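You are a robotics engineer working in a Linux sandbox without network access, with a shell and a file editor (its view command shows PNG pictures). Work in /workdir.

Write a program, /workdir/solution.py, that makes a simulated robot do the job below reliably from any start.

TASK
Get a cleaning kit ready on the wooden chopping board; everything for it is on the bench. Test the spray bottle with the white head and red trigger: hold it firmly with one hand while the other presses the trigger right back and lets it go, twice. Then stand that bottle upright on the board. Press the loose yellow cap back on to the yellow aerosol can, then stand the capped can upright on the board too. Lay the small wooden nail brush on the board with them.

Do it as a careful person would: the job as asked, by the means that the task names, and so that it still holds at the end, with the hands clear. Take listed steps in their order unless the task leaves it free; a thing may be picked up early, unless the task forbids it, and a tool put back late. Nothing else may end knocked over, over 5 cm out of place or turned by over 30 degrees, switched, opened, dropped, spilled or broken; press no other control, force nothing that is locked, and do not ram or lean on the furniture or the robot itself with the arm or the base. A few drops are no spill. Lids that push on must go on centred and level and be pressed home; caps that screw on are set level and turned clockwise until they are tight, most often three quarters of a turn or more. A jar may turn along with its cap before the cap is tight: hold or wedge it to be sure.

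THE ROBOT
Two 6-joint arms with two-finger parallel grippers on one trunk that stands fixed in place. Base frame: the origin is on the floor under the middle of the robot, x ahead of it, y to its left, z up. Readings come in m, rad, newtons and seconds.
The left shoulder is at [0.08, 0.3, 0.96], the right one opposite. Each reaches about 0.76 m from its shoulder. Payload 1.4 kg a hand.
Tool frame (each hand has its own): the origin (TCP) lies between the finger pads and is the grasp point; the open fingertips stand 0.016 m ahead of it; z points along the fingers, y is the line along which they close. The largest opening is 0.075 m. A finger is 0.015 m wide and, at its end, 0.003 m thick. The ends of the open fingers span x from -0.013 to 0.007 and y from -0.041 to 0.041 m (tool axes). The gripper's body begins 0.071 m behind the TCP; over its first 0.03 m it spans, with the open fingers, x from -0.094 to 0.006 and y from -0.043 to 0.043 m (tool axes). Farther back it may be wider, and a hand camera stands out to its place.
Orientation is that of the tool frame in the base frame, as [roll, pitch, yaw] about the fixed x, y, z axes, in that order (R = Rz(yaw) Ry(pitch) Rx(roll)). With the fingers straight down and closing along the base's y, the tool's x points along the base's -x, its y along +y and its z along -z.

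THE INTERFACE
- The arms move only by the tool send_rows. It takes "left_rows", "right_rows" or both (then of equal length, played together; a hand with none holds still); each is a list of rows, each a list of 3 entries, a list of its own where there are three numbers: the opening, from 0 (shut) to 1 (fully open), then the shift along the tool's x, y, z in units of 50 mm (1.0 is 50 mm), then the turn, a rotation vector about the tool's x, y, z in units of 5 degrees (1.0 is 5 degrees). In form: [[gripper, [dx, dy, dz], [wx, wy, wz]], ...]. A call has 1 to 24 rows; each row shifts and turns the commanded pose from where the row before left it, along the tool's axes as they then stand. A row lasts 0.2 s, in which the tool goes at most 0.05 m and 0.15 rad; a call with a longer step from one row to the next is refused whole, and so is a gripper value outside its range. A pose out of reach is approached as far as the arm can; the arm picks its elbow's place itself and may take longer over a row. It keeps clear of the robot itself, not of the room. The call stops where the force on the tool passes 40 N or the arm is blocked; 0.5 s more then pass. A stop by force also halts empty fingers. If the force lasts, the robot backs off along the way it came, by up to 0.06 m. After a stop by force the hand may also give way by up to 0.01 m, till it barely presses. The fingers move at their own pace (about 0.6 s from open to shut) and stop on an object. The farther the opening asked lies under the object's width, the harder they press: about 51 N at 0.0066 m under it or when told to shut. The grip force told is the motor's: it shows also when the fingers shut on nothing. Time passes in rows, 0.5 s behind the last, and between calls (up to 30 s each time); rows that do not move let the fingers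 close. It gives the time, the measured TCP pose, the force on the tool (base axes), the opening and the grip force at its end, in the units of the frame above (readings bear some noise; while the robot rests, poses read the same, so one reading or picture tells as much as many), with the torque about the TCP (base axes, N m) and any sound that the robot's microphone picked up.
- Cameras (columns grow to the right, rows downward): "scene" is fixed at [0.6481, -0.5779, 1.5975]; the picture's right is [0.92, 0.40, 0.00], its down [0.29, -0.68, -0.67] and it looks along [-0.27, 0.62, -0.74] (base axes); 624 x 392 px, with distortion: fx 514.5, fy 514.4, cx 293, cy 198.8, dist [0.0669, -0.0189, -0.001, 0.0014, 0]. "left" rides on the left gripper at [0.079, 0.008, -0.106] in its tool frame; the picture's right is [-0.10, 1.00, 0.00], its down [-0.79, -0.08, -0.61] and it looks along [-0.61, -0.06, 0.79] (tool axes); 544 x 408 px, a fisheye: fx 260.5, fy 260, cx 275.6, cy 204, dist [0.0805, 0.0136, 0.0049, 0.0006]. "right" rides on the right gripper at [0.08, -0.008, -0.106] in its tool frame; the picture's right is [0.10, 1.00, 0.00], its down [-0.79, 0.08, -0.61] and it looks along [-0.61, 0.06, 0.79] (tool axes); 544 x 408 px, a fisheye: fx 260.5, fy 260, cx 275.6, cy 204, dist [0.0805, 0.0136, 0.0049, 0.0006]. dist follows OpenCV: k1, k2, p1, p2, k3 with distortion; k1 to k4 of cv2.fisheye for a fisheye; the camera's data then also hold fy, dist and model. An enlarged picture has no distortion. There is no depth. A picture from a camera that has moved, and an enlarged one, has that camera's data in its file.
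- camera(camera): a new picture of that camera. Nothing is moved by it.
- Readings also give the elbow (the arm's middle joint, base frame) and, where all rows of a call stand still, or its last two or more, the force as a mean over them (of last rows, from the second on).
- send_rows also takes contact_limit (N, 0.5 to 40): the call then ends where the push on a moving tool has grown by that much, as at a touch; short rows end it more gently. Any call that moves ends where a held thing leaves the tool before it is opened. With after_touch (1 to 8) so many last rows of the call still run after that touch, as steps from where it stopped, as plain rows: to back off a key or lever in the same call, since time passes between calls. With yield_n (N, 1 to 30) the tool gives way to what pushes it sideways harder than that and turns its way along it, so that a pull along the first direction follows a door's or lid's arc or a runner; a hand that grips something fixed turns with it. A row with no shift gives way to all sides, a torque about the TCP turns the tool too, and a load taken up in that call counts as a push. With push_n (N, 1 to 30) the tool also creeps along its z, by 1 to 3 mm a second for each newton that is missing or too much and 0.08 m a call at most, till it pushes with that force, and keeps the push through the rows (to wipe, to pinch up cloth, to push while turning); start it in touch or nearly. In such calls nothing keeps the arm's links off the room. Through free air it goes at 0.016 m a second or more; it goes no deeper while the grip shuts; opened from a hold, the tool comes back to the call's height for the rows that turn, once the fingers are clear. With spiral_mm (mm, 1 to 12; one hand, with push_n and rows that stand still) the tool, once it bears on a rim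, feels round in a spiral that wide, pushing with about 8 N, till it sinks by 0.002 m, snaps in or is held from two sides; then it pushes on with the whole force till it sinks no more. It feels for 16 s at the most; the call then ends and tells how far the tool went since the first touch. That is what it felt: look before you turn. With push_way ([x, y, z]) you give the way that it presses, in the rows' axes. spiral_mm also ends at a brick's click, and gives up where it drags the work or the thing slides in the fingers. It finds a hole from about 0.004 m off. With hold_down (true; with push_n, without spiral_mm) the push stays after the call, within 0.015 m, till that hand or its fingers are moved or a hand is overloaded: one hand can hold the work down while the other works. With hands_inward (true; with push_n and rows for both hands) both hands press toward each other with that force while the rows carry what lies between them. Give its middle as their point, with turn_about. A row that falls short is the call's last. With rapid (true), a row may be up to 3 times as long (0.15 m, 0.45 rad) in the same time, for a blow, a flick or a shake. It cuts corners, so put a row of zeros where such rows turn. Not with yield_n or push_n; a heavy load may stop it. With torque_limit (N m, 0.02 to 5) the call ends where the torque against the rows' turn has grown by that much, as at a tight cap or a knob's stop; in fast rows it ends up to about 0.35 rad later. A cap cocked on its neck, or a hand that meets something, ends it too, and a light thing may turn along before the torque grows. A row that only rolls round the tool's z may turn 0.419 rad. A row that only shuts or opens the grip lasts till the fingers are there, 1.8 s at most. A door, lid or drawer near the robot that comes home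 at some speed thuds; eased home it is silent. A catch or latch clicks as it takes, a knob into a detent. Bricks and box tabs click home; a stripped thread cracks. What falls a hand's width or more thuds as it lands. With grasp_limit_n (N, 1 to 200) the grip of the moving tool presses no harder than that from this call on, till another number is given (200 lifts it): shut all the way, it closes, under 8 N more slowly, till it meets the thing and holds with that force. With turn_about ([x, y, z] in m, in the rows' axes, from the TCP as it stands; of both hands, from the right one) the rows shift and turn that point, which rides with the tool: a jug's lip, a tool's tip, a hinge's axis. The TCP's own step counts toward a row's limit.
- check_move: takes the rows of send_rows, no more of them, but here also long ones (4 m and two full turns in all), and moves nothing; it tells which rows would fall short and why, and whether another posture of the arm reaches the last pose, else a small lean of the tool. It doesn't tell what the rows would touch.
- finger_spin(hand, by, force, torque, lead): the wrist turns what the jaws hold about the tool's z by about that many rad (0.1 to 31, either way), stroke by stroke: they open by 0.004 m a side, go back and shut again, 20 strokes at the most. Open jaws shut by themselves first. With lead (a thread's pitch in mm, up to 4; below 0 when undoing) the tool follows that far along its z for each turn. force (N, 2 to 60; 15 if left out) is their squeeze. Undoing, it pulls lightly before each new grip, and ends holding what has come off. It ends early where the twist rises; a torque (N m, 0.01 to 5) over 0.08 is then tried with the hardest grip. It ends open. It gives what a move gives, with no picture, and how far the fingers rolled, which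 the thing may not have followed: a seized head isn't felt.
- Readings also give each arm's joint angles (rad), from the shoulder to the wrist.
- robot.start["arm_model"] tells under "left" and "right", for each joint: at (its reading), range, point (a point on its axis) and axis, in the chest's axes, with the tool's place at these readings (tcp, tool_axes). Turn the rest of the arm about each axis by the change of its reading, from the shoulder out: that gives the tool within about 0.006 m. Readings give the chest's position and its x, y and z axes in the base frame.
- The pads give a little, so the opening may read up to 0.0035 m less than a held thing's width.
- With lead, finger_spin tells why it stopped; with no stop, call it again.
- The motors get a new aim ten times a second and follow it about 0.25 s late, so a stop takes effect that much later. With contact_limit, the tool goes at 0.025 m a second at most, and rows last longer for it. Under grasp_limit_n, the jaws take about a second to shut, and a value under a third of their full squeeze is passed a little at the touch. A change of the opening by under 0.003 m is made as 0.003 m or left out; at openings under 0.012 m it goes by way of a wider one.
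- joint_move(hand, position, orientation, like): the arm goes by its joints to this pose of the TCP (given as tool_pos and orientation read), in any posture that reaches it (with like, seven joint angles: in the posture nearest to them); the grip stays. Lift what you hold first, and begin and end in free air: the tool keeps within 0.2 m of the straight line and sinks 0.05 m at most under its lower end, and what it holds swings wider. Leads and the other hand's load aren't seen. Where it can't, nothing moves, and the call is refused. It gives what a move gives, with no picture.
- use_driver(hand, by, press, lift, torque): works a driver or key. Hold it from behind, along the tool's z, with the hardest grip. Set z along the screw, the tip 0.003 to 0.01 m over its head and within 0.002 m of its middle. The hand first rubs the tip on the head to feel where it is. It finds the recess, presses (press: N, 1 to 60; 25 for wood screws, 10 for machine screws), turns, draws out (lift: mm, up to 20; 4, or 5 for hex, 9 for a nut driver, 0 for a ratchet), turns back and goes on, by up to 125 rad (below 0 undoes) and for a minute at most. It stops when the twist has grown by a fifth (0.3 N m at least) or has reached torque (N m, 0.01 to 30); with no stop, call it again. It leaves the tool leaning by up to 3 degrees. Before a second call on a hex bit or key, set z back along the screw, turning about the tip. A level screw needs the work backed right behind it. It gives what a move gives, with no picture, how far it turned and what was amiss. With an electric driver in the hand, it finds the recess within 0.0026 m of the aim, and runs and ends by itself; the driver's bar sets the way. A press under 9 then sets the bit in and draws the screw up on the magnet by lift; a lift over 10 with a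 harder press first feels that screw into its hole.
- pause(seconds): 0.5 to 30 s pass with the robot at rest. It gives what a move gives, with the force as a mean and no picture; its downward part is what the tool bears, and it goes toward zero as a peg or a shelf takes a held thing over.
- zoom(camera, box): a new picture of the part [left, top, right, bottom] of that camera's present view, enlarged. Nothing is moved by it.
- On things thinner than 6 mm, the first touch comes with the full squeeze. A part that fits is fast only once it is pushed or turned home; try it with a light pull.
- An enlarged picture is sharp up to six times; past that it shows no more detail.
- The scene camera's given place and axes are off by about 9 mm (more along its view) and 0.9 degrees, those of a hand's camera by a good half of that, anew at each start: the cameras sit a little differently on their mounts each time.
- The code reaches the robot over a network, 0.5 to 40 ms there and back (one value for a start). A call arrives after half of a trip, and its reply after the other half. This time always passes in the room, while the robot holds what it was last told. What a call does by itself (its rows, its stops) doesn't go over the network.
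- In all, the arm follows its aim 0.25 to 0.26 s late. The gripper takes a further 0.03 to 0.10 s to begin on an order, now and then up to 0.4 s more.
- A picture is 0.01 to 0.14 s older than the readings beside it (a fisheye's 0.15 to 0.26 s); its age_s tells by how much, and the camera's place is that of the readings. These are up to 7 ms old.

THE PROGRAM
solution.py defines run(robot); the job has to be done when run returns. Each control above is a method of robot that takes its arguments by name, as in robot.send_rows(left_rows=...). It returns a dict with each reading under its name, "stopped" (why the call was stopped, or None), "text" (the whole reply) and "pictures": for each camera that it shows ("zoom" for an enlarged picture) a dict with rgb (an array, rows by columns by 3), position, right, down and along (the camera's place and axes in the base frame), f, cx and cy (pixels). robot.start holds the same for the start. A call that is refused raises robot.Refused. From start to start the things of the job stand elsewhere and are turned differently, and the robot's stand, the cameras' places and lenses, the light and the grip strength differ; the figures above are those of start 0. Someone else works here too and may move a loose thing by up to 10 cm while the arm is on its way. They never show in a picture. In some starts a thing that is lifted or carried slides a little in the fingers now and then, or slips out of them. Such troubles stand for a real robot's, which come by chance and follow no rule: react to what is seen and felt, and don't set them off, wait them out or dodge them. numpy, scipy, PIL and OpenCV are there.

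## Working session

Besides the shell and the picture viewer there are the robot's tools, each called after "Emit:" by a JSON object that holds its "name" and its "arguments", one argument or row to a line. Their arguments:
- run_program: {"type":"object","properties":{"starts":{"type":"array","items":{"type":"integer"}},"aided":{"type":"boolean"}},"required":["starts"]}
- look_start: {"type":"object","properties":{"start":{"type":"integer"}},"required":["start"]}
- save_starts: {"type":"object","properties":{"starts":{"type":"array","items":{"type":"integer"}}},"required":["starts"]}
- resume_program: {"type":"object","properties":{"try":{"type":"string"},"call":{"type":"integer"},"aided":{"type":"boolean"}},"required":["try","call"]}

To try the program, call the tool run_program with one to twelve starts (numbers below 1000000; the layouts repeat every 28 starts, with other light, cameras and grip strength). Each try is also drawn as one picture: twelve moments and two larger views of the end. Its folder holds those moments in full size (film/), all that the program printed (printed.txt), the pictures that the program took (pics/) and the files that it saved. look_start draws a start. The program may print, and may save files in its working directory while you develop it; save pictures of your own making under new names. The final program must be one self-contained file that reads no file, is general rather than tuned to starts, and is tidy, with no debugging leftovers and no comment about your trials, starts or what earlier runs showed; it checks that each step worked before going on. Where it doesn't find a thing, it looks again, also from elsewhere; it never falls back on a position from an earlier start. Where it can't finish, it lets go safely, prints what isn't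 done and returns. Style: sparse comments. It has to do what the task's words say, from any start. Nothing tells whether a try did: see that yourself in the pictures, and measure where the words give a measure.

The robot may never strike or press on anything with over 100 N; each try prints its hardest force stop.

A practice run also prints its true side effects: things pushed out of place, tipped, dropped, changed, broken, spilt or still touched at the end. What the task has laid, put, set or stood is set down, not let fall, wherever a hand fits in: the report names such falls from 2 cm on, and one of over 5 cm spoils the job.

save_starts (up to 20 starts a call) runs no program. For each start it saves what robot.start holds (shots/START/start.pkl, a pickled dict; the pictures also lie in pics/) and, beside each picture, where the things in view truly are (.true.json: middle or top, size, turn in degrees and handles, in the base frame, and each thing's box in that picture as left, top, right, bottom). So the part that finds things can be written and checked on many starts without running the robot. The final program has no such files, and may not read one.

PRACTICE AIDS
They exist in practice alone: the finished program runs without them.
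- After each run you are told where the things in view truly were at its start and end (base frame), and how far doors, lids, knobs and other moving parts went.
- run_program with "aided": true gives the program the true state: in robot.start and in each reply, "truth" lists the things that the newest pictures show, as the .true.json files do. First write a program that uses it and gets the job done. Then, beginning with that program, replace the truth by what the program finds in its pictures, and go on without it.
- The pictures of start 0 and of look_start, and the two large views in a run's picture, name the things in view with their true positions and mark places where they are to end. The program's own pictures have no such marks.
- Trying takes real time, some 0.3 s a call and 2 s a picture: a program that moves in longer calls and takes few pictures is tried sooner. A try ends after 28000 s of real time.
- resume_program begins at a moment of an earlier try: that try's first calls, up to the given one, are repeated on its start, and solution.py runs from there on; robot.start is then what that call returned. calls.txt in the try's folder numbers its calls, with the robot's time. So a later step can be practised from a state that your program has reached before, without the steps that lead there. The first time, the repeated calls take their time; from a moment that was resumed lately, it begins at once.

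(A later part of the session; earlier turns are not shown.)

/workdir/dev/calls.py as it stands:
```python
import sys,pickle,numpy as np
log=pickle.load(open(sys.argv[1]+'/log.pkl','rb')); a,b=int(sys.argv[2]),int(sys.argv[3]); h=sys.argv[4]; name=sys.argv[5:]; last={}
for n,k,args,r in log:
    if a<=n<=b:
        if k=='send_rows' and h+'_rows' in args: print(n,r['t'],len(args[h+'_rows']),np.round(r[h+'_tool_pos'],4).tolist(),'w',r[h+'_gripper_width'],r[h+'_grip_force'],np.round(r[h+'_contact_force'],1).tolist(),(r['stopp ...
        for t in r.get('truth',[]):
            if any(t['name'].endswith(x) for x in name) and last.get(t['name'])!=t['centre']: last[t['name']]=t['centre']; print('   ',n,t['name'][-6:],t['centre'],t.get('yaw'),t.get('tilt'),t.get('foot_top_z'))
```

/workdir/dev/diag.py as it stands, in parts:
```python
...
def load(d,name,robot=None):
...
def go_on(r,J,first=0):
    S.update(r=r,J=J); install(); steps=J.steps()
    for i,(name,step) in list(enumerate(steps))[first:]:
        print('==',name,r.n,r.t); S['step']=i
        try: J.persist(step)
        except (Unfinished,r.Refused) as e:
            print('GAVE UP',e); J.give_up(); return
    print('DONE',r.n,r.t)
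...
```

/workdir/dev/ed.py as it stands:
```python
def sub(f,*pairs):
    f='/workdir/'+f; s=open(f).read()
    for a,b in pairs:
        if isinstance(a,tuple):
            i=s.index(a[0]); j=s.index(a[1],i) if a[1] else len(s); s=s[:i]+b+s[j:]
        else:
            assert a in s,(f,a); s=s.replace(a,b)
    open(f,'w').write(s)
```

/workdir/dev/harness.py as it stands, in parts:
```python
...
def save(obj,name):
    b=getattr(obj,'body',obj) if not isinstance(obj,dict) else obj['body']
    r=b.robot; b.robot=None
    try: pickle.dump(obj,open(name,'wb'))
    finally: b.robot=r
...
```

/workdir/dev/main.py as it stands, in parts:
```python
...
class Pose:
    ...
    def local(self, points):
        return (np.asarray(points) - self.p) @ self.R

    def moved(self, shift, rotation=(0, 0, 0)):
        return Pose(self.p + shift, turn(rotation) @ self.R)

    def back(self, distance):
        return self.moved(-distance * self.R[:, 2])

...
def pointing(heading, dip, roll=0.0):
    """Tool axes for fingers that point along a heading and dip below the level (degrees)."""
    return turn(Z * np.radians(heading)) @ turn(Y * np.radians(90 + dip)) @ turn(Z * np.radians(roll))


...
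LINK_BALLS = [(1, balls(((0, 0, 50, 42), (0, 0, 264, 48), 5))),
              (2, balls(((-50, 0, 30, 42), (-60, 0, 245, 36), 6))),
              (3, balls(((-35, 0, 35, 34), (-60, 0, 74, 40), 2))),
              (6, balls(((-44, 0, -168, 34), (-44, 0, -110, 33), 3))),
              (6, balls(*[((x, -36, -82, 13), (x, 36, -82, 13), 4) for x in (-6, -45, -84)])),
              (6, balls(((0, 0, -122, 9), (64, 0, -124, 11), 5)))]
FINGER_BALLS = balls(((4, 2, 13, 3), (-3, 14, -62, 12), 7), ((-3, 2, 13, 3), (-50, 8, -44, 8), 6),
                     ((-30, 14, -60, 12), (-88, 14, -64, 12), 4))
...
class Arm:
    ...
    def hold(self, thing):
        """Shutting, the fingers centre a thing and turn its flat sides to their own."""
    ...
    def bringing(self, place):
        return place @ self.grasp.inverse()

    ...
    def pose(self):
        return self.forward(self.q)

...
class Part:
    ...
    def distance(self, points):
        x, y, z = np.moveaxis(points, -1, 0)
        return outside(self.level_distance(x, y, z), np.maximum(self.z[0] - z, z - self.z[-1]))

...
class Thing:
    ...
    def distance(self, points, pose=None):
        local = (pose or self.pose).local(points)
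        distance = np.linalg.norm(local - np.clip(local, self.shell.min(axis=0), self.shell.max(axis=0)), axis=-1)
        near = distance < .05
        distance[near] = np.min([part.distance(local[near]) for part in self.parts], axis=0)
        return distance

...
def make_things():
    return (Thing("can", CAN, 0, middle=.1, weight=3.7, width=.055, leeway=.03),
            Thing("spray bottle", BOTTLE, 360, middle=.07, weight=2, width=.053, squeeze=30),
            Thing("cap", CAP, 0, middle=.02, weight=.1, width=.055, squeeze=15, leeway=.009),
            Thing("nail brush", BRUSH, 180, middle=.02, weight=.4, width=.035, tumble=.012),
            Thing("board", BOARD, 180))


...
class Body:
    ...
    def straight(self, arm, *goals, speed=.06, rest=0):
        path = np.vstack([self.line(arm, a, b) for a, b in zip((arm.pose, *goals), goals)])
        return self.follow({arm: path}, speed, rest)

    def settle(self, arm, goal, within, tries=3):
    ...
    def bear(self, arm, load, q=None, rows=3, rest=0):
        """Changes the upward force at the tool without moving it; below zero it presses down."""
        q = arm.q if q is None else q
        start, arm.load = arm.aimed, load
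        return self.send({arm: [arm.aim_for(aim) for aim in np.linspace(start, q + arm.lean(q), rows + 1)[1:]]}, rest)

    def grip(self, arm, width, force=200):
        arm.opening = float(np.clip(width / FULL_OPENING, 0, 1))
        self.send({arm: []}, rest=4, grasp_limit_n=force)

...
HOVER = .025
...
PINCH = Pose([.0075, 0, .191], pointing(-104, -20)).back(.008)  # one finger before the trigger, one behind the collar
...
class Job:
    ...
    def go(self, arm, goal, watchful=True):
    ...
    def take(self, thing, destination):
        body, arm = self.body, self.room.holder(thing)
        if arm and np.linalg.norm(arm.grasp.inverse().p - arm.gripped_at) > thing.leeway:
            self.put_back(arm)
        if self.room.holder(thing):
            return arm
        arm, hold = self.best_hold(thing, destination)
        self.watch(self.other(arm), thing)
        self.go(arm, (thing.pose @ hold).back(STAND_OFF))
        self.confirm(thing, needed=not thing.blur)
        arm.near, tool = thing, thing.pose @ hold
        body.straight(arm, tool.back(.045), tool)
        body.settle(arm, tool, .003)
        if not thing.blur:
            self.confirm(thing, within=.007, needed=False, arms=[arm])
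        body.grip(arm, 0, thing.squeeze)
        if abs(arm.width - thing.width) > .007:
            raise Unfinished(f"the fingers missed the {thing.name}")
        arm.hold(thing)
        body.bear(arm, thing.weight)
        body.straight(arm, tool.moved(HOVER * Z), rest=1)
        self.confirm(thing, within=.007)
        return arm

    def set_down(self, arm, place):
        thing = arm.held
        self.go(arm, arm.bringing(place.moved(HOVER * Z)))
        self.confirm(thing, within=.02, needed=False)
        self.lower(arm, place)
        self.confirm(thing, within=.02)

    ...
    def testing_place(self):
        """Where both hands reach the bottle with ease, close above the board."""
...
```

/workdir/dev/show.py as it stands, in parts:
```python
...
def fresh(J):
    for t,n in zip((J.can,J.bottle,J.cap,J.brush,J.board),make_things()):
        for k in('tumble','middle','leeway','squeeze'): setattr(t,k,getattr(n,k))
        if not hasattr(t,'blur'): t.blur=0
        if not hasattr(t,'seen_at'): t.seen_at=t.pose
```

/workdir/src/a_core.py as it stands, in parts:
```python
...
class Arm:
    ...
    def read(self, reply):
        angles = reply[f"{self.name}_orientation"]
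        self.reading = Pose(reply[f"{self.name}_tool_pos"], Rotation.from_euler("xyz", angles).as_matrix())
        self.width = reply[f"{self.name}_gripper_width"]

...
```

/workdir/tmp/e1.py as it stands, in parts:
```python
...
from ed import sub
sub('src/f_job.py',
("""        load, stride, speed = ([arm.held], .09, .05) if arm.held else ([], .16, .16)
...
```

Emit:
{"name": "resume_program", "arguments": {
  "try": "031_start135",
  "call": 103,
  "aided": true
}}

```text
start 135: the program ran to its end; ended at 121 s after 20 calls; force stops 0; side effects: citrus spray is still touched; picture: runs/035_start135/film.png
truly, at the start (base frame, m): citrus spray bottle middle [0.611, -0.121, 0.956], turned 1.0 degrees; citrus spray trigger middle [0.595, -0.122, 1.054], turned to -0.0 degrees (shut 0.0, open 19.0); board top [0.573, 0.094, 0.879], turned -78.0 degrees; wood polish can middle [0.498, -0.112, 0.966], turned -96.0 degrees; nail brush middle [0.492, 0.303, 0.874], turned 19.0 degrees; can cap middle [0.526, -0.203, 0.877], turned -89.0 degrees; wooden board middle [0.573, 0.094, 0.868], turned -78.0 degrees; wood polish button middle [0.498, -0.112, 1.085], slid to -0.0 (shut 0.0, open 0.003); bench left drawer middle [0.64, 0.354, 0.732], slid to 0.0 (shut 0.0, open 0.32); wooden spoon middle [0.601, -0.522, 0.864], turned -89.0 degrees; spray head middle [0.622, -0.121, 0.986], turned 1.0 degrees; bench middle drawer middle [0.648, -0.096, 0.732], slid to 0.0 (shut 0.0, open 0.32); bench right drawer middle [0.655, -0.546, 0.732], slid to 0.0 (shut 0.0, open 0.32); lot card middle [0.794, -0.354, 0.857], turned -100.0 degrees; dinner plate middle [0.819, 0.232, 0.869], turned -89.0 degrees
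truly, at the end (base frame, m): citrus spray bottle middle [0.556, 0.048, 1.007], turned 59.0 degrees; citrus spray trigger middle [0.551, 0.042, 1.106], turned to -0.0 degrees (shut 0.0, open 19.0); board top [0.573, 0.094, 0.879], turned -78.0 degrees; wood polish can middle [0.514, -0.351, 0.966], turned -124.0 degrees; nail brush middle [0.492, 0.303, 0.874], turned 19.0 degrees; spray head middle [0.563, 0.06, 1.036], turned 59.0 degrees; wooden board middle [0.573, 0.094, 0.868], turned -78.0 degrees; can cap middle [0.526, -0.203, 0.877], turned -89.0 degrees; slate middle [0.823, -0.018, 0.861], turned -89.0 degrees; bench middle drawer middle [0.648, -0.096, 0.732], slid to 0.0 (shut 0.0, open 0.32); dinner plate middle [0.819, 0.232, 0.869], turned -89.0 degrees; wood polish button middle [0.514, -0.351, 1.085], slid to -0.0 (shut 0.0, open 0.003); bench left drawer middle [0.64, 0.354, 0.732], slid to 0.0 (shut 0.0, open 0.32)
truly, parts that move: citrus spray trigger turns from 0 (shut) to 19 (open) degrees: -0 at the start, -0 to -0 on the way, -0 at the end; wood polish button slides from 0 (shut) to 3 (open) mm: -0 at the start, -0 to -0 on the way, -0 at the end; bench left drawer slides from 0 (shut) to 320 (open) mm: 0 at the start, 0 to 0 on the way, 0 at the end; bench middle drawer slides from 0 (shut) to 320 (open) mm: 0 at the start, 0 to 0 on the way, 0 at the end; bench right drawer slides from 0 (shut) to 320 (open) mm: 0 at the start, 0 to 0 on the way, 0 at the end
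0.0522
real 36
```

```bash
cd /workdir; dev/py dev/calls.py runs/035_start135 100 160 right "spray bottle" | cut -c1-200 | head -30; head -5 runs/035_start135/out.txt
```

```text
104 102.3 4 [0.6029, -0.1221, 0.9587] w 0.0522 29.6 [-2.3, -0.7, 1.5] 
    104 bottle [0.611, -0.12, 0.956] 0.0 0 [0.857, 1.056]
105 103.4 3 [0.6036, -0.1235, 0.9601] w 0.0522 29.8 [3.4, 1.9, -3.3] 
106 104.4 2 [0.6025, -0.122, 0.9648] w 0.0522 29.8 [-0.6, -1.1, -7.0] 
    106 bottle [0.61, -0.121, 0.96] 0.0 1 [0.859, 1.061]
107 105.3 2 [0.6036, -0.1211, 0.9794] w 0.0522 29.7 [0.4, -0.7, -5.5] 
    107 bottle [0.611, -0.12, 0.975] 0.0 1 [0.875, 1.075]
108 106.0 1 [0.6036, -0.1211, 0.9793] w 0.0522 29.4 [0.5, -0.4, -4.4] 
    108 bottle [0.612, -0.12, 0.975] 0.0 1 [0.875, 1.075]
109 107.2 2 [0.6016, -0.112, 0.9798] w 0.0522 29.5 [0.8, 0.1, -5.2] 
    109 bottle [0.61, -0.111, 0.975] 3.0 1 [0.874, 1.076]
110 108.3 2 [0.5991, -0.1019, 0.9865] w 0.0522 29.5 [1.6, -0.2, -7.4] 
    110 bottle [0.608, -0.1, 0.981] 7.0 2 [0.88, 1.082]
111 109.2 2 [0.5947, -0.0874, 0.9912] w 0.0522 28.9 [0.1, -0.9, -5.9] 
    111 bottle [0.603, -0.085, 0.986] 11.0 1 [0.885, 1.087]
112 110.1 2 [0.5881, -0.0719, 1.0022] w 0.0522 29.7 [-0.1, -0.5, -4.8] 
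    112 bottle [0.597, -0.068, 0.997] 16.0 1 [0.896, 1.098]
113 111.0 2 [0.5837, -0.0545, 1.0056] w 0.0522 29.9 [-4.0, -2.8, -1.1] 
    113 bottle [0.592, -0.049, 1.001] 23.0 1 [0.9, 1.102]
114 111.9 2 [0.5795, -0.0368, 1.004] w 0.0522 29.9 [-5.2, -2.2, -2.6] 
    114 bottle [0.586, -0.028, 0.999] 30.0 1 [0.898, 1.1]
115 112.8 2 [0.5734, -0.0206, 1.0026] w 0.0522 29.5 [-9.6, -3.0, -2.0] 
    115 bottle [0.579, -0.01, 0.998] 37.0 1 [0.897, 1.099]
116 113.7 2 [0.5667, -0.006, 1.0027] w 0.0522 29.8 [-5.7, -2.4, -2.8] 
    116 bottle [0.572, 0.005, 0.996] 43.0 5 [0.893, 1.1]
117 114.7 2 [0.5612, 0.0089, 1.0061] w 0.0522 29.7 [-3.1, -0.8, 0.5] 
    117 bottle [0.567, 0.02, 1.0] 49.0 5 [0.896, 1.103]
118 115.7 2 [0.5568, 0.0202, 1.0076] w 0.0522 29.0 [-4.3, -1.6, -1.1] 
    118 bottle [0.562, 0.032, 1.001] 53.0 5 [0.897, 1.104]
119 116.6 2 [0.5544, 0.0295, 1.0117] w 0.0522 29.3 [-3.7, -1.4, -3.0] 
0.0522
real 36
```

```bash
cd /workdir; cat src/*.py > data/solution_v2.py; cat > tmp/e.py <<'E'
import sys; sys.path.insert(0,'dev')
from ed import sub
sub('src/f_job.py',("""        body.grip(arm, 0, thing.squeeze)
        if abs(arm.width - thing.width) > .007:""","""        body.grip(arm, thing.width - .008 - 2 * thing.blur, thing.squeeze)
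        if abs(arm.width - thing.width) > .0065:"""))
E
python3 tmp/e.py; dev/py -c "import main"; cat > dev/loop.py <<'E'
import sys; sys.path.insert(0,'/workdir/dev')
import diag,harness,pickle
from main import *
def make(d,n,count):
    @harness.wrap
    def run(r):
        r.n=n; s=diag.load('/workdir/runs/'+d,f's{n:04d}.pkl',r); J=s['J']; __import__('show').fresh(J)
        pickle.dump(J.body.landmarks,open('land.pkl','wb')); home=J.bottle.pose
        def once():
            place=J.testing_place(); arm=J.take(J.bottle,place.p); J.go(arm,arm.bringing(place)); J.set_down(arm,home)
        J.steps=lambda:[('round',once)]*count
        old=J.persist; J.persist=lambda step:old(step,3)
        diag.go_on(r,J,1)
    return run
E
cat > solution.py <<'E'
import sys; sys.path.insert(0,'/workdir/dev')
import loop
run=loop.make('031_start135',100,9)
E
```

```text
(no output)
```

Emit:
{"name": "resume_program", "arguments": {
  "try": "031_start135",
  "call": 100,
  "aided": true
}}

```text
start 135: the program ran to its end; ended at 99 s after 5 calls; force stops 0; side effects: none; picture: runs/036_start135/film.png
truly, at the start (base frame, m): citrus spray bottle middle [0.611, -0.121, 0.956], turned 1.0 degrees; citrus spray trigger middle [0.595, -0.122, 1.054], turned to -0.0 degrees (shut 0.0, open 19.0); board top [0.573, 0.094, 0.879], turned -78.0 degrees; wood polish can middle [0.498, -0.112, 0.966], turned -96.0 degrees; nail brush middle [0.492, 0.303, 0.874], turned 19.0 degrees; can cap middle [0.526, -0.203, 0.877], turned -89.0 degrees; wooden board middle [0.573, 0.094, 0.868], turned -78.0 degrees; wood polish button middle [0.498, -0.112, 1.085], slid to -0.0 (shut 0.0, open 0.003); bench left drawer middle [0.64, 0.354, 0.732], slid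 to 0.0 (shut 0.0, open 0.32); wooden spoon middle [0.601, -0.522, 0.864], turned -89.0 degrees; spray head middle [0.622, -0.121, 0.986], turned 1.0 degrees; bench middle drawer middle [0.648, -0.096, 0.732], slid to 0.0 (shut 0.0, open 0.32); bench right drawer middle [0.655, -0.546, 0.732], slid to 0.0 (shut 0.0, open 0.32); lot card middle [0.794, -0.354, 0.857], turned -100.0 degrees; dinner plate middle [0.819, 0.232, 0.869], turned -89.0 degrees
truly, at the end (base frame, m): citrus spray bottle middle [0.611, -0.121, 0.956], turned 1.0 degrees; citrus spray trigger middle [0.595, -0.122, 1.054], turned to -0.0 degrees (shut 0.0, open 19.0); board top [0.573, 0.094, 0.879], turned -78.0 degrees; wood polish can middle [0.514, -0.351, 0.966], turned -124.0 degrees; nail brush middle [0.492, 0.303, 0.874], turned 19.0 degrees; can cap middle [0.526, -0.203, 0.877], turned -89.0 degrees; spray head middle [0.622, -0.121, 0.986], turned 1.0 degrees; wooden board middle [0.573, 0.094, 0.868], turned -78.0 degrees; wood polish button middle [0.514, -0.351, 1.085], slid to -0.0 (shut 0.0, open 0.003); bench middle drawer middle [0.648, -0.096, 0.732], slid to 0.0 (shut 0.0, open 0.32); slate middle [0.823, -0.018, 0.861], turned -89.0 degrees; lot card middle [0.794, -0.354, 0.857], turned -100.0 degrees; wooden spoon middle [0.601, -0.522, 0.864], turned -89.0 degrees
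truly, parts that move: citrus spray trigger turns from 0 (shut) to 19 (open) degrees: -0 at the start, -0 to -0 on the way, -0 at the end; wood polish button slides from 0 (shut) to 3 (open) mm: -0 at the start, -0 to -0 on the way, -0 at the end; bench left drawer slides from 0 (shut) to 320 (open) mm: 0 at the start, 0 to 0 on the way, 0 at the end; bench middle drawer slides from 0 (shut) to 320 (open) mm: 0 at the start, 0 to 0 on the way, 0 at the end; bench right drawer slides from 0 (shut) to 320 (open) mm: 0 at the start, 0 to 0 on the way, 0 at the end
EXC
~~~~~~~~~~~~~~^^^^^^^^^^^^^^^^^^^^^^^^^^^^^^^^^^^^^^^^^^^^^^^^^^^
AttributeError: Can't get local object 'make.<locals>.run.<locals>.<lambda>'
real 6
```

```bash
cd /workdir; grep -E "==|Trying|!!|GAVE|DONE" runs/036_start135/out.txt | cut -c1-200; grep -o "BOTTLE\*.*tilt [0-9/]*" runs/036_start135/out.txt | awk '{printf "%s ",$NF}'
```

```text
== round 100 0
```

```bash
cd /workdir; python3 - <<'E'
s=open('dev/loop.py').read()
s=s.replace("J.steps=lambda:[('round',once)]*count","Job.steps=lambda s:[('round',once)]*count").replace("old=J.persist; J.persist=lambda step:old(step,3)","old=Job.persist; Job.persist=lambda s,step:old(s,step,3)")
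open('dev/loop.py','w').write(s)
E
```

```text
(no output)
```

Emit:
{"name": "resume_program", "arguments": {
  "try": "031_start135",
  "call": 100,
  "aided": true
}}

```text
start 135: the program ran to its end; ended at 491 s after 509 calls; force stops 0; side effects: none; picture: runs/037_start135/film.png
truly, at the start (base frame, m): citrus spray bottle middle [0.611, -0.121, 0.956], turned 1.0 degrees; citrus spray trigger middle [0.595, -0.122, 1.054], turned to -0.0 degrees (shut 0.0, open 19.0); board top [0.573, 0.094, 0.879], turned -78.0 degrees; wood polish can middle [0.498, -0.112, 0.966], turned -96.0 degrees; nail brush middle [0.492, 0.303, 0.874], turned 19.0 degrees; can cap middle [0.526, -0.203, 0.877], turned -89.0 degrees; wooden board middle [0.573, 0.094, 0.868], turned -78.0 degrees; wood polish button middle [0.498, -0.112, 1.085], slid to -0.0 (shut 0.0, open 0.003); bench left drawer middle [0.64, 0.354, 0.732], slid to 0.0 (shut 0.0, open 0.32); wooden spoon middle [0.601, -0.522, 0.864], turned -89.0 degrees; spray head middle [0.622, -0.121, 0.986], turned 1.0 degrees; bench middle drawer middle [0.648, -0.096, 0.732], slid to 0.0 (shut 0.0, open 0.32); bench right drawer middle [0.655, -0.546, 0.732], slid to 0.0 (shut 0.0, open 0.32); lot card middle [0.794, -0.354, 0.857], turned -100.0 degrees; dinner plate middle [0.819, 0.232, 0.869], turned -89.0 degrees
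truly, at the end (base frame, m): citrus spray bottle middle [0.613, -0.123, 0.956], turned 1.0 degrees; citrus spray trigger middle [0.597, -0.123, 1.054], turned to -0.0 degrees (shut 0.0, open 19.0); board top [0.573, 0.094, 0.879], turned -78.0 degrees; wood polish can middle [0.514, -0.351, 0.966], turned -124.0 degrees; nail brush middle [0.492, 0.303, 0.874], turned 19.0 degrees; can cap middle [0.526, -0.203, 0.877], turned -89.0 degrees; spray head middle [0.624, -0.123, 0.986], turned 1.0 degrees; wood polish button middle [0.514, -0.351, 1.085], slid to -0.0 (shut 0.0, open 0.003); wooden board middle [0.573, 0.094, 0.868], turned -78.0 degrees; bench middle drawer middle [0.648, -0.096, 0.732], slid to 0.0 (shut 0.0, open 0.32); slate middle [0.823, -0.018, 0.861], turned -89.0 degrees; lot card middle [0.794, -0.354, 0.857], turned -100.0 degrees; wooden spoon middle [0.601, -0.522, 0.864], turned -89.0 degrees
truly, parts that move: citrus spray trigger turns from 0 (shut) to 19 (open) degrees: -0 at the start, -0 to -0 on the way, -0 at the end; wood polish button slides from 0 (shut) to 3 (open) mm: -0 at the start, -0 to -0 on the way, -0 at the end; bench left drawer slides from 0 (shut) to 320 (open) mm: 0 at the start, 0 to 0 on the way, 0 at the end; bench middle drawer slides from 0 (shut) to 320 (open) mm: 0 at the start, 0 to 0 on the way, 0 at the end; bench right drawer slides from 0 (shut) to 320 (open) mm: 0 at the start, 0 to 0 on the way, 0 at the end
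157)
  609 set_down<once: | SPRAY BOTTLE s0.75 n551 d1.6 m1 e[-1 1 -0] y0  (can 0.44/151 cap 0.69/87 ush 0.00/0 ard 0.87/182)
DONE 609 491.1
real 811
```

```bash
cd /workdir; grep -E "==|Trying|!!|GAVE|DONE" runs/037_start135/out.txt | cut -c1-200; grep -o "BOTTLE\*.*tilt [0-9/]*" runs/037_start135/out.txt | awk '{printf "%s ",$NF}'
```

```text
== round 100 0
== round 163 145.9
== round 226 195.1
== round 289 244.2
== round 352 292.9
== round 415 341.9
== round 479 391.6
== round 543 441.4
DONE 609 491.1
1/1 2/1 4/3 2/2 1/1 2/1 1/1 1/1 1/1 1/1 1/1 2/1 1/1 0/1 1/1 2/2 1/1 0/1 1/1 2/1 2/1 1/1 1/1 2/2 1/1 1/1 1/1 2/2 1/1 4/4 4/3 
```

```bash
cd /workdir; cat > solution.py <<'E'
import sys; sys.path.insert(0,'/workdir/dev')
import diag,harness
from main import *
@harness.wrap
def run(r):
    r.n=103; s=diag.load('/workdir/runs/031_start135','s0103.pkl',r); J=s['J']; __import__('show').fresh(J)
    body,arm,thing=J.body,J.right,J.bottle
    tool=arm.pose
    body.grip(arm,0.001,thing.squeeze+.3); arm.hold(thing)
    try:
        body.bear(arm,thing.weight)
        body.straight(arm,tool.moved(HOVER*Z),rest=1)
        J.go(arm,arm.bringing(J.testing_place()),watchful=False)
    except Unfinished as e: print(e)
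    r.pause(seconds=2); r.camera(camera='scene'); print(arm.width)
E
```

```text
(no output)
```

Emit:
{"name": "resume_program", "arguments": {
  "try": "031_start135",
  "call": 103,
  "aided": true
}}

```text
start 135: the program ran to its end; ended at 111 s after 8 calls; force stops 0; side effects: citrus spray tipped; citrus spray was dropped, not set down; picture: runs/038_start135/film.png
truly, at the start (base frame, m): citrus spray bottle middle [0.611, -0.121, 0.956], turned 1.0 degrees; citrus spray trigger middle [0.595, -0.122, 1.054], turned to -0.0 degrees (shut 0.0, open 19.0); board top [0.573, 0.094, 0.879], turned -78.0 degrees; wood polish can middle [0.498, -0.112, 0.966], turned -96.0 degrees; nail brush middle [0.492, 0.303, 0.874], turned 19.0 degrees; can cap middle [0.526, -0.203, 0.877], turned -89.0 degrees; wooden board middle [0.573, 0.094, 0.868], turned -78.0 degrees; wood polish button middle [0.498, -0.112, 1.085], slid to -0.0 (shut 0.0, open 0.003); bench left drawer middle [0.64, 0.354, 0.732], slid to 0.0 (shut 0.0, open 0.32); wooden spoon middle [0.601, -0.522, 0.864], turned -89.0 degrees; spray head middle [0.622, -0.121, 0.986], turned 1.0 degrees; bench middle drawer middle [0.648, -0.096, 0.732], slid to 0.0 (shut 0.0, open 0.32); bench right drawer middle [0.655, -0.546, 0.732], slid to 0.0 (shut 0.0, open 0.32); lot card middle [0.794, -0.354, 0.857], turned -100.0 degrees; dinner plate middle [0.819, 0.232, 0.869], turned -89.0 degrees
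truly, at the end (base frame, m): citrus spray bottle middle [0.726, -0.099, 0.91], turned 2.0 degrees; citrus spray trigger middle [0.821, -0.09, 0.935], turned to -0.0 degrees (shut 0.0, open 19.0); board top [0.573, 0.094, 0.879], turned -78.0 degrees; wood polish can middle [0.514, -0.351, 0.966], turned -124.0 degrees; nail brush middle [0.492, 0.303, 0.874], turned 19.0 degrees; can cap middle [0.526, -0.203, 0.877], turned -89.0 degrees; wooden board middle [0.573, 0.094, 0.868], turned -78.0 degrees; spray head middle [0.756, -0.096, 0.901], turned 2.0 degrees; wood polish button middle [0.514, -0.351, 1.085], slid to -0.0 (shut 0.0, open 0.003); bench middle drawer middle [0.648, -0.096, 0.732], slid to 0.0 (shut 0.0, open 0.32); slate middle [0.823, -0.018, 0.861], turned -89.0 degrees; lot card middle [0.794, -0.354, 0.857], turned -100.0 degrees; lot sticker middle [0.998, -0.155, 0.901], turned -86.0 degrees; dinner plate middle [0.819, 0.232, 0.869], turned -89.0 degrees; lot card middle [0.929, -0.376, 0.857], turned -72.0 degrees; spray starch button middle [1.05, -0.074, 1.041], slid to -0.0 (shut 0.0, open 0.003)
truly, parts that move: citrus spray trigger turns from 0 (shut) to 19 (open) degrees: -0 at the start, -0 to -0 on the way, -0 at the end; wood polish button slides from 0 (shut) to 3 (open) mm: -0 at the start, -0 to -0 on the way, -0 at the end; bench left drawer slides from 0 (shut) to 320 (open) mm: 0 at the start, 0 to 0 on the way, 0 at the end; bench middle drawer slides from 0 (shut) to 320 (open) mm: 0 at the start, 0 to 0 on the way, 0 at the end; bench right drawer slides from 0 (shut) to 320 (open) mm: 0 at the start, 0 to 0 on the way, 0 at the end; spray starch button slides from 0 (shut) to 3 (open) mm: -0 at the start, -0 to -0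 on the way, -0 at the end
 2 (right hand): the held thing left the tool; the commanded pose is now the measured one']
the spray bottle slipped out of the fingers
0.013
real 20
```

```bash
cd /workdir; dev/py dev/calls.py runs/038_start135 100 160 right "spray bottle" | cut -c1-200 | head -30; dev/py dev/calls.py runs/032_start135 100 160 right "spray bottle" | cut -c1-200 | head -30;  dev/py dev/calls.py runs/031_start135 103 109 right "spray bottle" | cut -c1-200 | head -30
```

```text
104 102.5 4 [0.6029, -0.1221, 0.9587] w 0.0522 29.6 [-2.3, -0.6, 1.5] 
    104 bottle [0.611, -0.12, 0.956] 0.0 0 [0.857, 1.056]
105 103.6 3 [0.6036, -0.1236, 0.9601] w 0.0522 29.8 [3.5, 1.9, -3.2] 
106 104.5 2 [0.6025, -0.1225, 0.9644] w 0.0522 29.8 [-0.3, -0.8, -6.0] 
    106 bottle [0.61, -0.121, 0.96] 0.0 1 [0.859, 1.061]
107 105.5 2 [0.6033, -0.1212, 0.9792] w 0.0522 29.7 [0.4, -0.7, -5.6] 
    107 bottle [0.611, -0.12, 0.975] 0.0 1 [0.875, 1.075]
108 106.2 1 [0.6033, -0.1212, 0.9791] w 0.0522 29.4 [0.5, -0.5, -4.4] 
109 108.9 2 [0.6064, -0.1104, 1.0043] w 0.013 0.0 [-0.1, -0.2, 1.5] stopped in row 2 (right hand): heard: thud
    109 bottle [0.726, -0.101, 0.91] 26.0 85 [0.855, 0.965]
    110 bottle [0.726, -0.099, 0.91] 2.0 85 [0.856, 0.964]
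104 102.3 4 [0.603, -0.122, 0.9589] w 0.0522 29.8 [-1.6, -1.6, 1.3] 
    104 bottle [0.611, -0.12, 0.956] 0.0 0 [0.857, 1.056]
105 103.4 3 [0.6037, -0.1231, 0.96] w 0.0522 30.3 [-1.1, -1.6, -2.9] 
106 104.4 2 [0.6022, -0.1225, 0.9645] w 0.0522 29.3 [0.0, -0.1, -5.9] 
    106 bottle [0.61, -0.121, 0.96] 0.0 1 [0.859, 1.061]
107 106.0 2 [0.6083, -0.1199, 0.9996] w 0.0326 0.2 [-4.9, -3.1, -1.0] stopped in row 2 (right hand): heard: thud
    107 bottle [0.737, -0.178, 0.887] 93.0 90 [0.848, 0.927]
    103 bottle [0.611, -0.121, 0.956] 1.0 0 [0.857, 1.056]
104 102.7 4 [0.603, -0.1223, 0.9587] w 0.0522 28.9 [-1.2, -0.3, 1.0] 
105 103.8 3 [0.6032, -0.1228, 0.9599] w 0.0522 29.9 [0.0, -0.5, -4.9] 
106 104.7 2 [0.6026, -0.1237, 0.969] w 0.0522 29.5 [3.5, 2.1, -6.3] 
    106 bottle [0.61, -0.121, 0.965] 1.0 1 [0.864, 1.066]
107 106.7 2 [0.6084, -0.1215, 1.0063] w 0.0168 0.1 [-0.5, -0.7, 1.5] stopped in row 2 (right hand): heard: thud
    107 bottle [0.726, -0.174, 0.887] 77.0 90 [0.848, 0.926]
108 107.8 3 [0.6082, -0.121, 1.0065] w 0.0 0.0 [-0.3, 0.6, -0.9] 
109 109.8 4 [0.608, -0.1207, 1.0062] w 0.075 0.0 [0.4, 0.2, -0.4] 
```

```bash
cd /workdir; cat > tmp/e.py <<'E'
import sys; sys.path.insert(0,'dev')
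from ed import sub
sub('src/f_job.py',("""        body.grip(arm, thing.width - .008 - 2 * thing.blur, thing.squeeze)
        if abs(arm.width - thing.width) > .0065:""","""        body.grip(arm, 0, thing.squeeze)
        if abs(arm.width - thing.width) > .007:"""))
E
python3 tmp/e.py; cat src/*.py | diff - data/solution_v2.py && echo reverted; sed -n 1,140p src/a_core.py | grep -n -A14 "BALLS = "; cat src/d_room.py
```

```text
reverted
107:LINK_BALLS = [(1, balls(((0, 0, 50, 42), (0, 0, 264, 48), 5))),
108-              (2, balls(((-50, 0, 30, 42), (-60, 0, 245, 36), 6))),
109-              (3, balls(((-35, 0, 35, 34), (-60, 0, 74, 40), 2))),
110-              (6, balls(((-44, 0, -168, 34), (-44, 0, -110, 33), 3))),
111-              (6, balls(*[((x, -36, -82, 13), (x, 36, -82, 13), 4) for x in (-6, -45, -84)])),
112-              (6, balls(((0, 0, -122, 9), (64, 0, -124, 11), 5)))]
113:FINGER_BALLS = balls(((4, 2, 13, 3), (-3, 14, -62, 12), 7), ((-3, 2, 13, 3), (-50, 8, -44, 8), 6),
114-                     ((-30, 14, -60, 12), (-88, 14, -64, 12), 4))
115-
116-
117-def chain(base, q):
118-    """Places and axes of the links, for any array of postures."""
119-    q = np.asarray(q)
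120-    p, R, places, frames = base.p + np.zeros(q.shape[:-1] + (3,)), base.R, [], []
121-    for j, (K, link) in enumerate(zip(cross_matrix(AXES), LINKS)):
122-        angle = q[..., j, None, None]
123-        R = R @ (np.eye(3) + np.sin(angle) * K + (1 - np.cos(angle)) * (K @ K))
124-        places.append(p)
125-        frames.append(R)
126-        p = p + R @ link
127-    return places + [p], frames + [R]


# ---------------------------------------------------------------- finding ways

def between(a, b, step=.025):
    return np.linspace(a, b, int(np.abs((b - a) * [1, 1, 1, .6, .5, .3]).max() / step) + 2)


class Room:
    """What the arms have to keep clear of."""

    MARGIN = .018

    def __init__(self, arms, things):
        self.arms, self.things, self.bench = arms, things, None
        self.random = np.random.default_rng(0)

    def holder(self, thing):
        return next((arm for arm in self.arms if arm.held is thing), None)

    def resting(self, points):
        """The points of the bench or the board below these."""
        board, height = self.things[-1], np.full(points.shape[:-1], self.bench)
        if board.pose:
            x, y, _ = np.moveaxis(board.pose.local(points), -1, 0)
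            height += BOARD_TOP * (board.parts[0].level_distance(x, y, 0) < 0)
        return np.concatenate([points[..., :2], height[..., None]], axis=-1)

    def clearances(self, arm, path, width=None, ignore=()):
        """The gap to each obstacle (rows) at each posture (columns)."""
        centres, radii = arm.balls(np.atleast_2d(path), width)
        gaps = [centres[..., 2] - self.bench]
        gaps += [thing.distance(centres) for thing in self.things if thing.pose and thing not in (arm.held, *ignore)]
        for other in self.arms:
            if other not in (arm, *ignore):
                others, sizes = other.balls(other.q)
                apart = cdist(centres.reshape(-1, 3), others[sizes > 0]) - sizes[sizes > 0]
                gaps.append(apart.min(axis=1).reshape(centres.shape[:2]) - .02)
        own = np.hypot(*(centres[:, 11:, :2] - arm.base.p[:2]).T).T - radii[11:] - .08
        return np.vstack([(np.array(gaps) - radii).min(axis=2), own.min(axis=1)])

    def route(self, arm, goal):
        """A free way for the tool to a pose, as postures; a load is kept upright and low."""
        start = arm.pose
        ends = np.array([arm.posture(start), arm.posture(goal)])
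        at_ends = self.clearances(arm, ends)
        if arm.slack(ends[1]) < 0 or at_ends[:, 1].min() < -.012:
            return None

        def free(path):
            away = cdist([start.p, goal.p], chain(arm.base, path)[0][-1])
            wanted = np.minimum(self.MARGIN, (at_ends[:, :, None] - .002 + .15 * away).min(axis=1))
            return (self.clearances(arm, path) > wanted).all(axis=0)

        def apart(a, b):
            return cdist(chain(arm.base, a)[0][-1], chain(arm.base, b)[0][-1]) + .06 * cdist(a, b)

        def search(nodes, stride, linked=False):
            z = chain(arm.base, nodes)[0][-1][:, 2]
            height, length = np.maximum(z - z[[0, -1]].min(), 0) * (12 if arm.held else 0), apart(nodes, nodes) + .005
            cost = length * (1 + length / stride) * (1 + height + height[:, None])
            proven = np.abs(np.subtract(*np.indices(cost.shape))) == linked
            for _ in range(150):
                after = dijkstra(cost, indices=len(nodes) - 1, return_predecessors=True)[1]
                if after[0] < 0:
                    break
                way = [0]
                while after[way[-1]] >= 0:
                    way.append(after[way[-1]])
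                for a, b in [edge for edge in zip(way, way[1:]) if not proven[edge]]:
                    path = between(nodes[a], nodes[b])
                    blocked = path[~free(path)]
                    proven[a, b] = proven[b, a] = not len(blocked)
                    if len(blocked):
                        away = apart(nodes, blocked[[len(blocked) // 2]])
                        cost[(away + away.T < length - .004) & ~proven] = cost[a, b] = cost[b, a] = 0
                if proven[way[:-1], way[1:]].all():
                    return nodes[way]
            return None

        for count in (0, 300, 600, 1000):
            nodes = np.array([ends[0], *(arm.posture(self.waypoint(arm, start, goal)) for _ in range(count)), ends[1]])
            usable = (arm.slack(nodes) > .02) & free(nodes)
            usable[[0, -1]] = True
            way = search(nodes[usable], .05)
            if way is not None:
                way = search(way, np.inf, linked=True)
                return np.vstack([between(a, b) for a, b in zip(way, way[1:])])
        return None

    def waypoint(self, arm, start, goal):
        normal = self.random.normal
        part, height, spread = np.clip(self.random.uniform(-.15, 1.15, 3), 0, 1)
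        pose = start.toward(goal, part)
        pose.p[2] = start.toward(goal, height).p[2]
        shift, tipped = normal([-.03, 0, .05], [.09, .07, .1]), pose.R[:, 1] * normal(0, .3)
        if arm.held:
            shift[2], tipped = shift[2] * self.random.random() ** 2, 0
        return pose.moved(spread * shift, spread * (tipped + Z * normal(0, .3)))
```

```bash
cd /workdir; grep -n "test_bottle:" runs/031_start130/out.txt | tail -3 | cut -c1-120; grep -n "click" runs/031_start130/out.txt; ls runs/031_start130/film runs/031_start129/film; grep -n -E "^(1[0-9][0-9]) " runs/031_start130/calls.txt | sed -n 25,50p | tr '\n' ';'
```

```text
23:  126 go<test_bottle:  (can 0.65/89 cap 0.62/25 ush 0.56/25 ard 0.67/61)
24:  129 go<test_bottle:  (can 0.51/25 cap 0.00/0 ush 0.56/24 ard 0.63/34)
25:  131 test_bottle: | SPRAY BOTTLE* s0.62 n206 d2.2 m3 e[2 -2 0] y0 tilt 1/0  (can 0.47/76 cap 0.00/0 ush 0.00/0 ard 0
26:   !! 136 ['heard: click']
27:   !! 138 ['heard: click']
runs/031_start129/film:
00_0s.png
01_20s.png
02_56s.png
03_81s.png
04_98s.png
05_115s.png
06_136s.png
07_162s.png
08_194s.png
09_241s.png
10_286s.png
11_321s.png

runs/031_start130/film:
00_0s.png
01_20s.png
02_57s.png
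03_74s.png
04_90s.png
05_107s.png
06_133s.png
07_160s.png
08_189s.png
09_224s.png
10_264s.png
11_309s.png
124:124 118.9 s send_rows;125:125 118.9 s camera;126:126 118.9 s camera;127:127 121.1 s send_rows;128:128 121.1 s camera;129:129 121.2 s camera;130:130 123.5 s send_rows;131:131 123.5 s camera;132:132 124.9 s send_rows;133:133 125.6 s send_rows;134:134 126.3 s send_rows;135:135 128.2 s send_rows;136:136 129.8 s send_rows;137:137 131.3 s send_rows;138:138 132.8 s send_rows;139:139 134.3 s send_rows;140:140 135.4 s send_rows;141:141 136.7 s send_rows;142:142 138.5 s send_rows;143:143 142.6 s send_rows;144:144 142.6 s camera;145:145 142.7 s camera;146:146 142.8 s zoom;147:147 147.0 s send_rows;148:148 148.0 s send_rows;149:149 148.9 s send_rows;
```

```bash
cd /workdir; dev/py -c "import main"; python3 -c "
from PIL import Image
a=Image.open('runs/031_start130/film/06_133s.png').convert('RGB').crop((170,60,490,300)).resize((800,600),Image.LANCZOS)
b=Image.open('runs/031_start130/v131_left.png').convert('RGB').rotate(180).resize((800,600),Image.LANCZOS)
m=Image.new('RGB',(1600,600));m.paste(a.point(lambda v:255*(v/255)**.6),(0,0));m.paste(b.point(lambda v:255*(v/255)**.7),(800,0));m.save('tmp/m0.png')"
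cat > tmp/cl.py <<'E'
from main import *
def hand(T,w):
    g=[b for l,b in LINK_BALLS if l==6]+[(FINGER_BALLS+[0,w/2,0,0])*[1,s,1,1] for s in (1,-1)]+[np.array([[.088,0,-.117,.022]])]
    g=np.vstack(g); return T(g[:,:3]),g[:,3]
b=make_things()[1]; b.pose=Pose()
def gap(H,P):
    c,r=hand(H,.052); out=[]
    for d in np.linspace(0,.05,6):
        c2,r2=hand(P.back(d),.075); out.append((cdist(c,c2)-r[:,None]-r2).min())
    return min(out)
if __name__=='__main__':
  for x,z,dip in [(-10,102,11),(3,102,11),(3,96,11),(3,90,11),(3,102,6),(3,108,6),(3,108,2),(3,112,0),(3,90,18),(3,80,22),(0,100,9)]:
    H=Pose([x/1e3,0,z/1e3],pointing(0,dip)); c,r=hand(H,.052)
    print(x,z,dip,'hands',round(gap(H,PINCH)*1e3,1),'floor',round((c[:,2]-r).min()*1e3,1),'bottle',round((b.distance(c[:20])-r[:20]).min()*1e3,1))
E
dev/py tmp/cl.py
```

```text
-10 102 11 hands 9.7 floor 15.9 bottle 31.6
3 102 11 hands -3.3 floor 15.9 bottle 18.6
3 96 11 hands -2.9 floor 9.9 bottle 18.6
3 90 11 hands -3.0 floor 3.9 bottle 18.6
3 102 6 hands 3.5 floor 4.7 bottle 23.8
3 108 6 hands 3.6 floor 10.7 bottle 23.8
3 108 2 hands 7.7 floor 2.1 bottle 27.3
3 112 0 hands 6.5 floor 2.0 bottle 27.9
3 90 18 hands -11.8 floor 20.5 bottle 17.0
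3 80 22 hands -10.9 floor 20.2 bottle 7.7
0 100 9 hands 2.4 floor 9.4 bottle 23.8
```

View /workdir/tmp/m0.png

```text
The path /workdir/tmp/m0.png does not exist. Please provide a valid path.
```

```bash
cd /workdir; python3 -c "
from PIL import Image
a=Image.open('runs/031_start130/film/06_133s.png').convert('RGB').crop((170,60,490,300)).resize((800,600),Image.LANCZOS)
b=Image.open('runs/031_start130/v131_left.png').convert('RGB').rotate(180).resize((800,600),Image.LANCZOS)
m=Image.new('RGB',(1600,600));m.paste(a.point(lambda v:255*(v/255)**.6),(0,0));m.paste(b.point(lambda v:255*(v/255)**.7),(800,0));m.save('tmp/m0.png')"
```

```text
(no output)
```

View /workdir/tmp/m0.png

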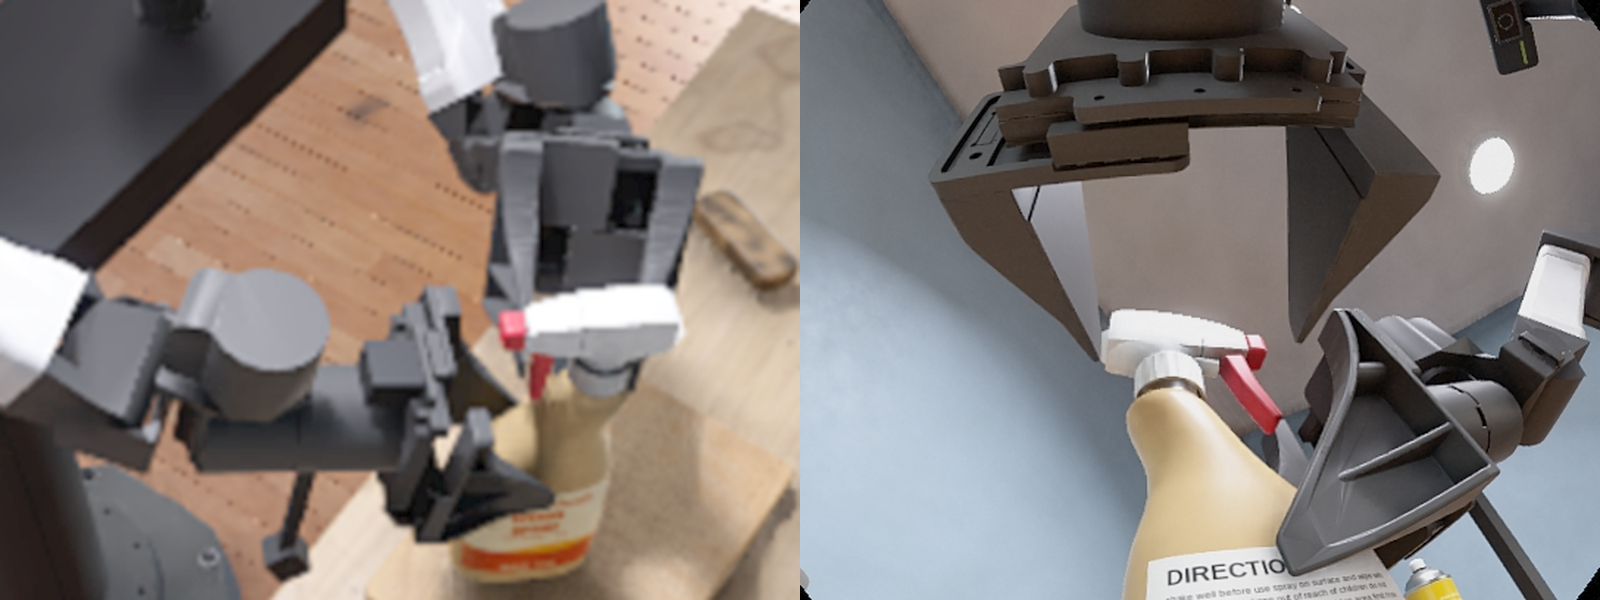

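```bash
cd /workdir; cat > dev/holdtest.py <<'E'
import sys; sys.path.insert(0,'/workdir/dev')
import diag,harness
from main import *
def make(x,z,dip,lift=.025):
  @harness.wrap
  def run(r):
    r.n=100; s=diag.load('/workdir/runs/031_start135','s0100.pkl',r); J=s['J']; __import__('show').fresh(J)
    body,arm,thing=J.body,J.right,J.bottle
    tool=thing.pose@Pose([x,0,z],pointing(0,dip))
    body.straight(arm, tool.back(.045), tool); body.settle(arm, tool, .003)
    print('hold',thing.pose.local(arm.pose.p))
    body.grip(arm,0,thing.squeeze); arm.hold(thing)
    try:
        body.bear(arm,thing.weight)
        body.straight(arm,tool.moved(lift*Z),rest=1)
        J.go(arm,arm.bringing(J.testing_place()),watchful=False)
    except Unfinished as e: print(e)
    r.pause(seconds=2); r.camera(camera='left'); print(arm.width)
  return run
E
cat > solution.py <<'E'
import sys; sys.path.insert(0,'/workdir/dev')
import holdtest
run=holdtest.make(.003,.102,11)
E
```

```text
(no output)
```

Emit:
{"name": "resume_program", "arguments": {
  "try": "031_start135",
  "call": 100,
  "aided": true
}}

```text
start 135: the program ran to its end; ended at 119 s after 20 calls; force stops 0; side effects: citrus spray is still touched; picture: runs/039_start135/film.png
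truly, at the start (base frame, m): citrus spray bottle middle [0.611, -0.121, 0.956], turned 1.0 degrees; citrus spray trigger middle [0.595, -0.122, 1.054], turned to -0.0 degrees (shut 0.0, open 19.0); board top [0.573, 0.094, 0.879], turned -78.0 degrees; wood polish can middle [0.498, -0.112, 0.966], turned -96.0 degrees; nail brush middle [0.492, 0.303, 0.874], turned 19.0 degrees; can cap middle [0.526, -0.203, 0.877], turned -89.0 degrees; wooden board middle [0.573, 0.094, 0.868], turned -78.0 degrees; wood polish button middle [0.498, -0.112, 1.085], slid to -0.0 (shut 0.0, open 0.003); bench left drawer middle [0.64, 0.354, 0.732], slid to 0.0 (shut 0.0, open 0.32); wooden spoon middle [0.601, -0.522, 0.864], turned -89.0 degrees; spray head middle [0.622, -0.121, 0.986], turned 1.0 degrees; bench middle drawer middle [0.648, -0.096, 0.732], slid to 0.0 (shut 0.0, open 0.32); bench right drawer middle [0.655, -0.546, 0.732], slid to 0.0 (shut 0.0, open 0.32); lot card middle [0.794, -0.354, 0.857], turned -100.0 degrees; dinner plate middle [0.819, 0.232, 0.869], turned -89.0 degrees
truly, at the end (base frame, m): citrus spray bottle middle [0.556, 0.049, 1.007], turned 59.0 degrees; citrus spray trigger middle [0.55, 0.04, 1.106], turned to -0.0 degrees (shut 0.0, open 19.0); board top [0.573, 0.094, 0.879], turned -78.0 degrees; wood polish can middle [0.514, -0.351, 0.966], turned -124.0 degrees; nail brush middle [0.492, 0.303, 0.874], turned 19.0 degrees; spray head middle [0.563, 0.06, 1.037], turned 59.0 degrees; wooden board middle [0.573, 0.094, 0.868], turned -78.0 degrees; can cap middle [0.526, -0.203, 0.877], turned -89.0 degrees; slate middle [0.823, -0.018, 0.861], turned -89.0 degrees; bench middle drawer middle [0.648, -0.096, 0.732], slid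 to 0.0 (shut 0.0, open 0.32); dinner plate middle [0.819, 0.232, 0.869], turned -89.0 degrees; wood polish button middle [0.514, -0.351, 1.085], slid to -0.0 (shut 0.0, open 0.003); bench left drawer middle [0.64, 0.354, 0.732], slid to 0.0 (shut 0.0, open 0.32); enamel mug middle [0.976, 0.135, 0.897], turned 111.0 degrees
truly, parts that move: citrus spray trigger turns from 0 (shut) to 19 (open) degrees: -0 at the start, -0 to -0 on the way, -0 at the end; wood polish button slides from 0 (shut) to 3 (open) mm: -0 at the start, -0 to -0 on the way, -0 at the end; bench left drawer slides from 0 (shut) to 320 (open) mm: 0 at the start, 0 to 0 on the way, 0 at the end; bench middle drawer slides from 0 (shut) to 320 (open) mm: 0 at the start, 0 to 0 on the way, 0 at the end; bench right drawer slides from 0 (shut) to 320 (open) mm: 0 at the start, 0 to 0 on the way, 0 at the end
hold [ 0.003 -0.001  0.104]
0.0524
real 46
```

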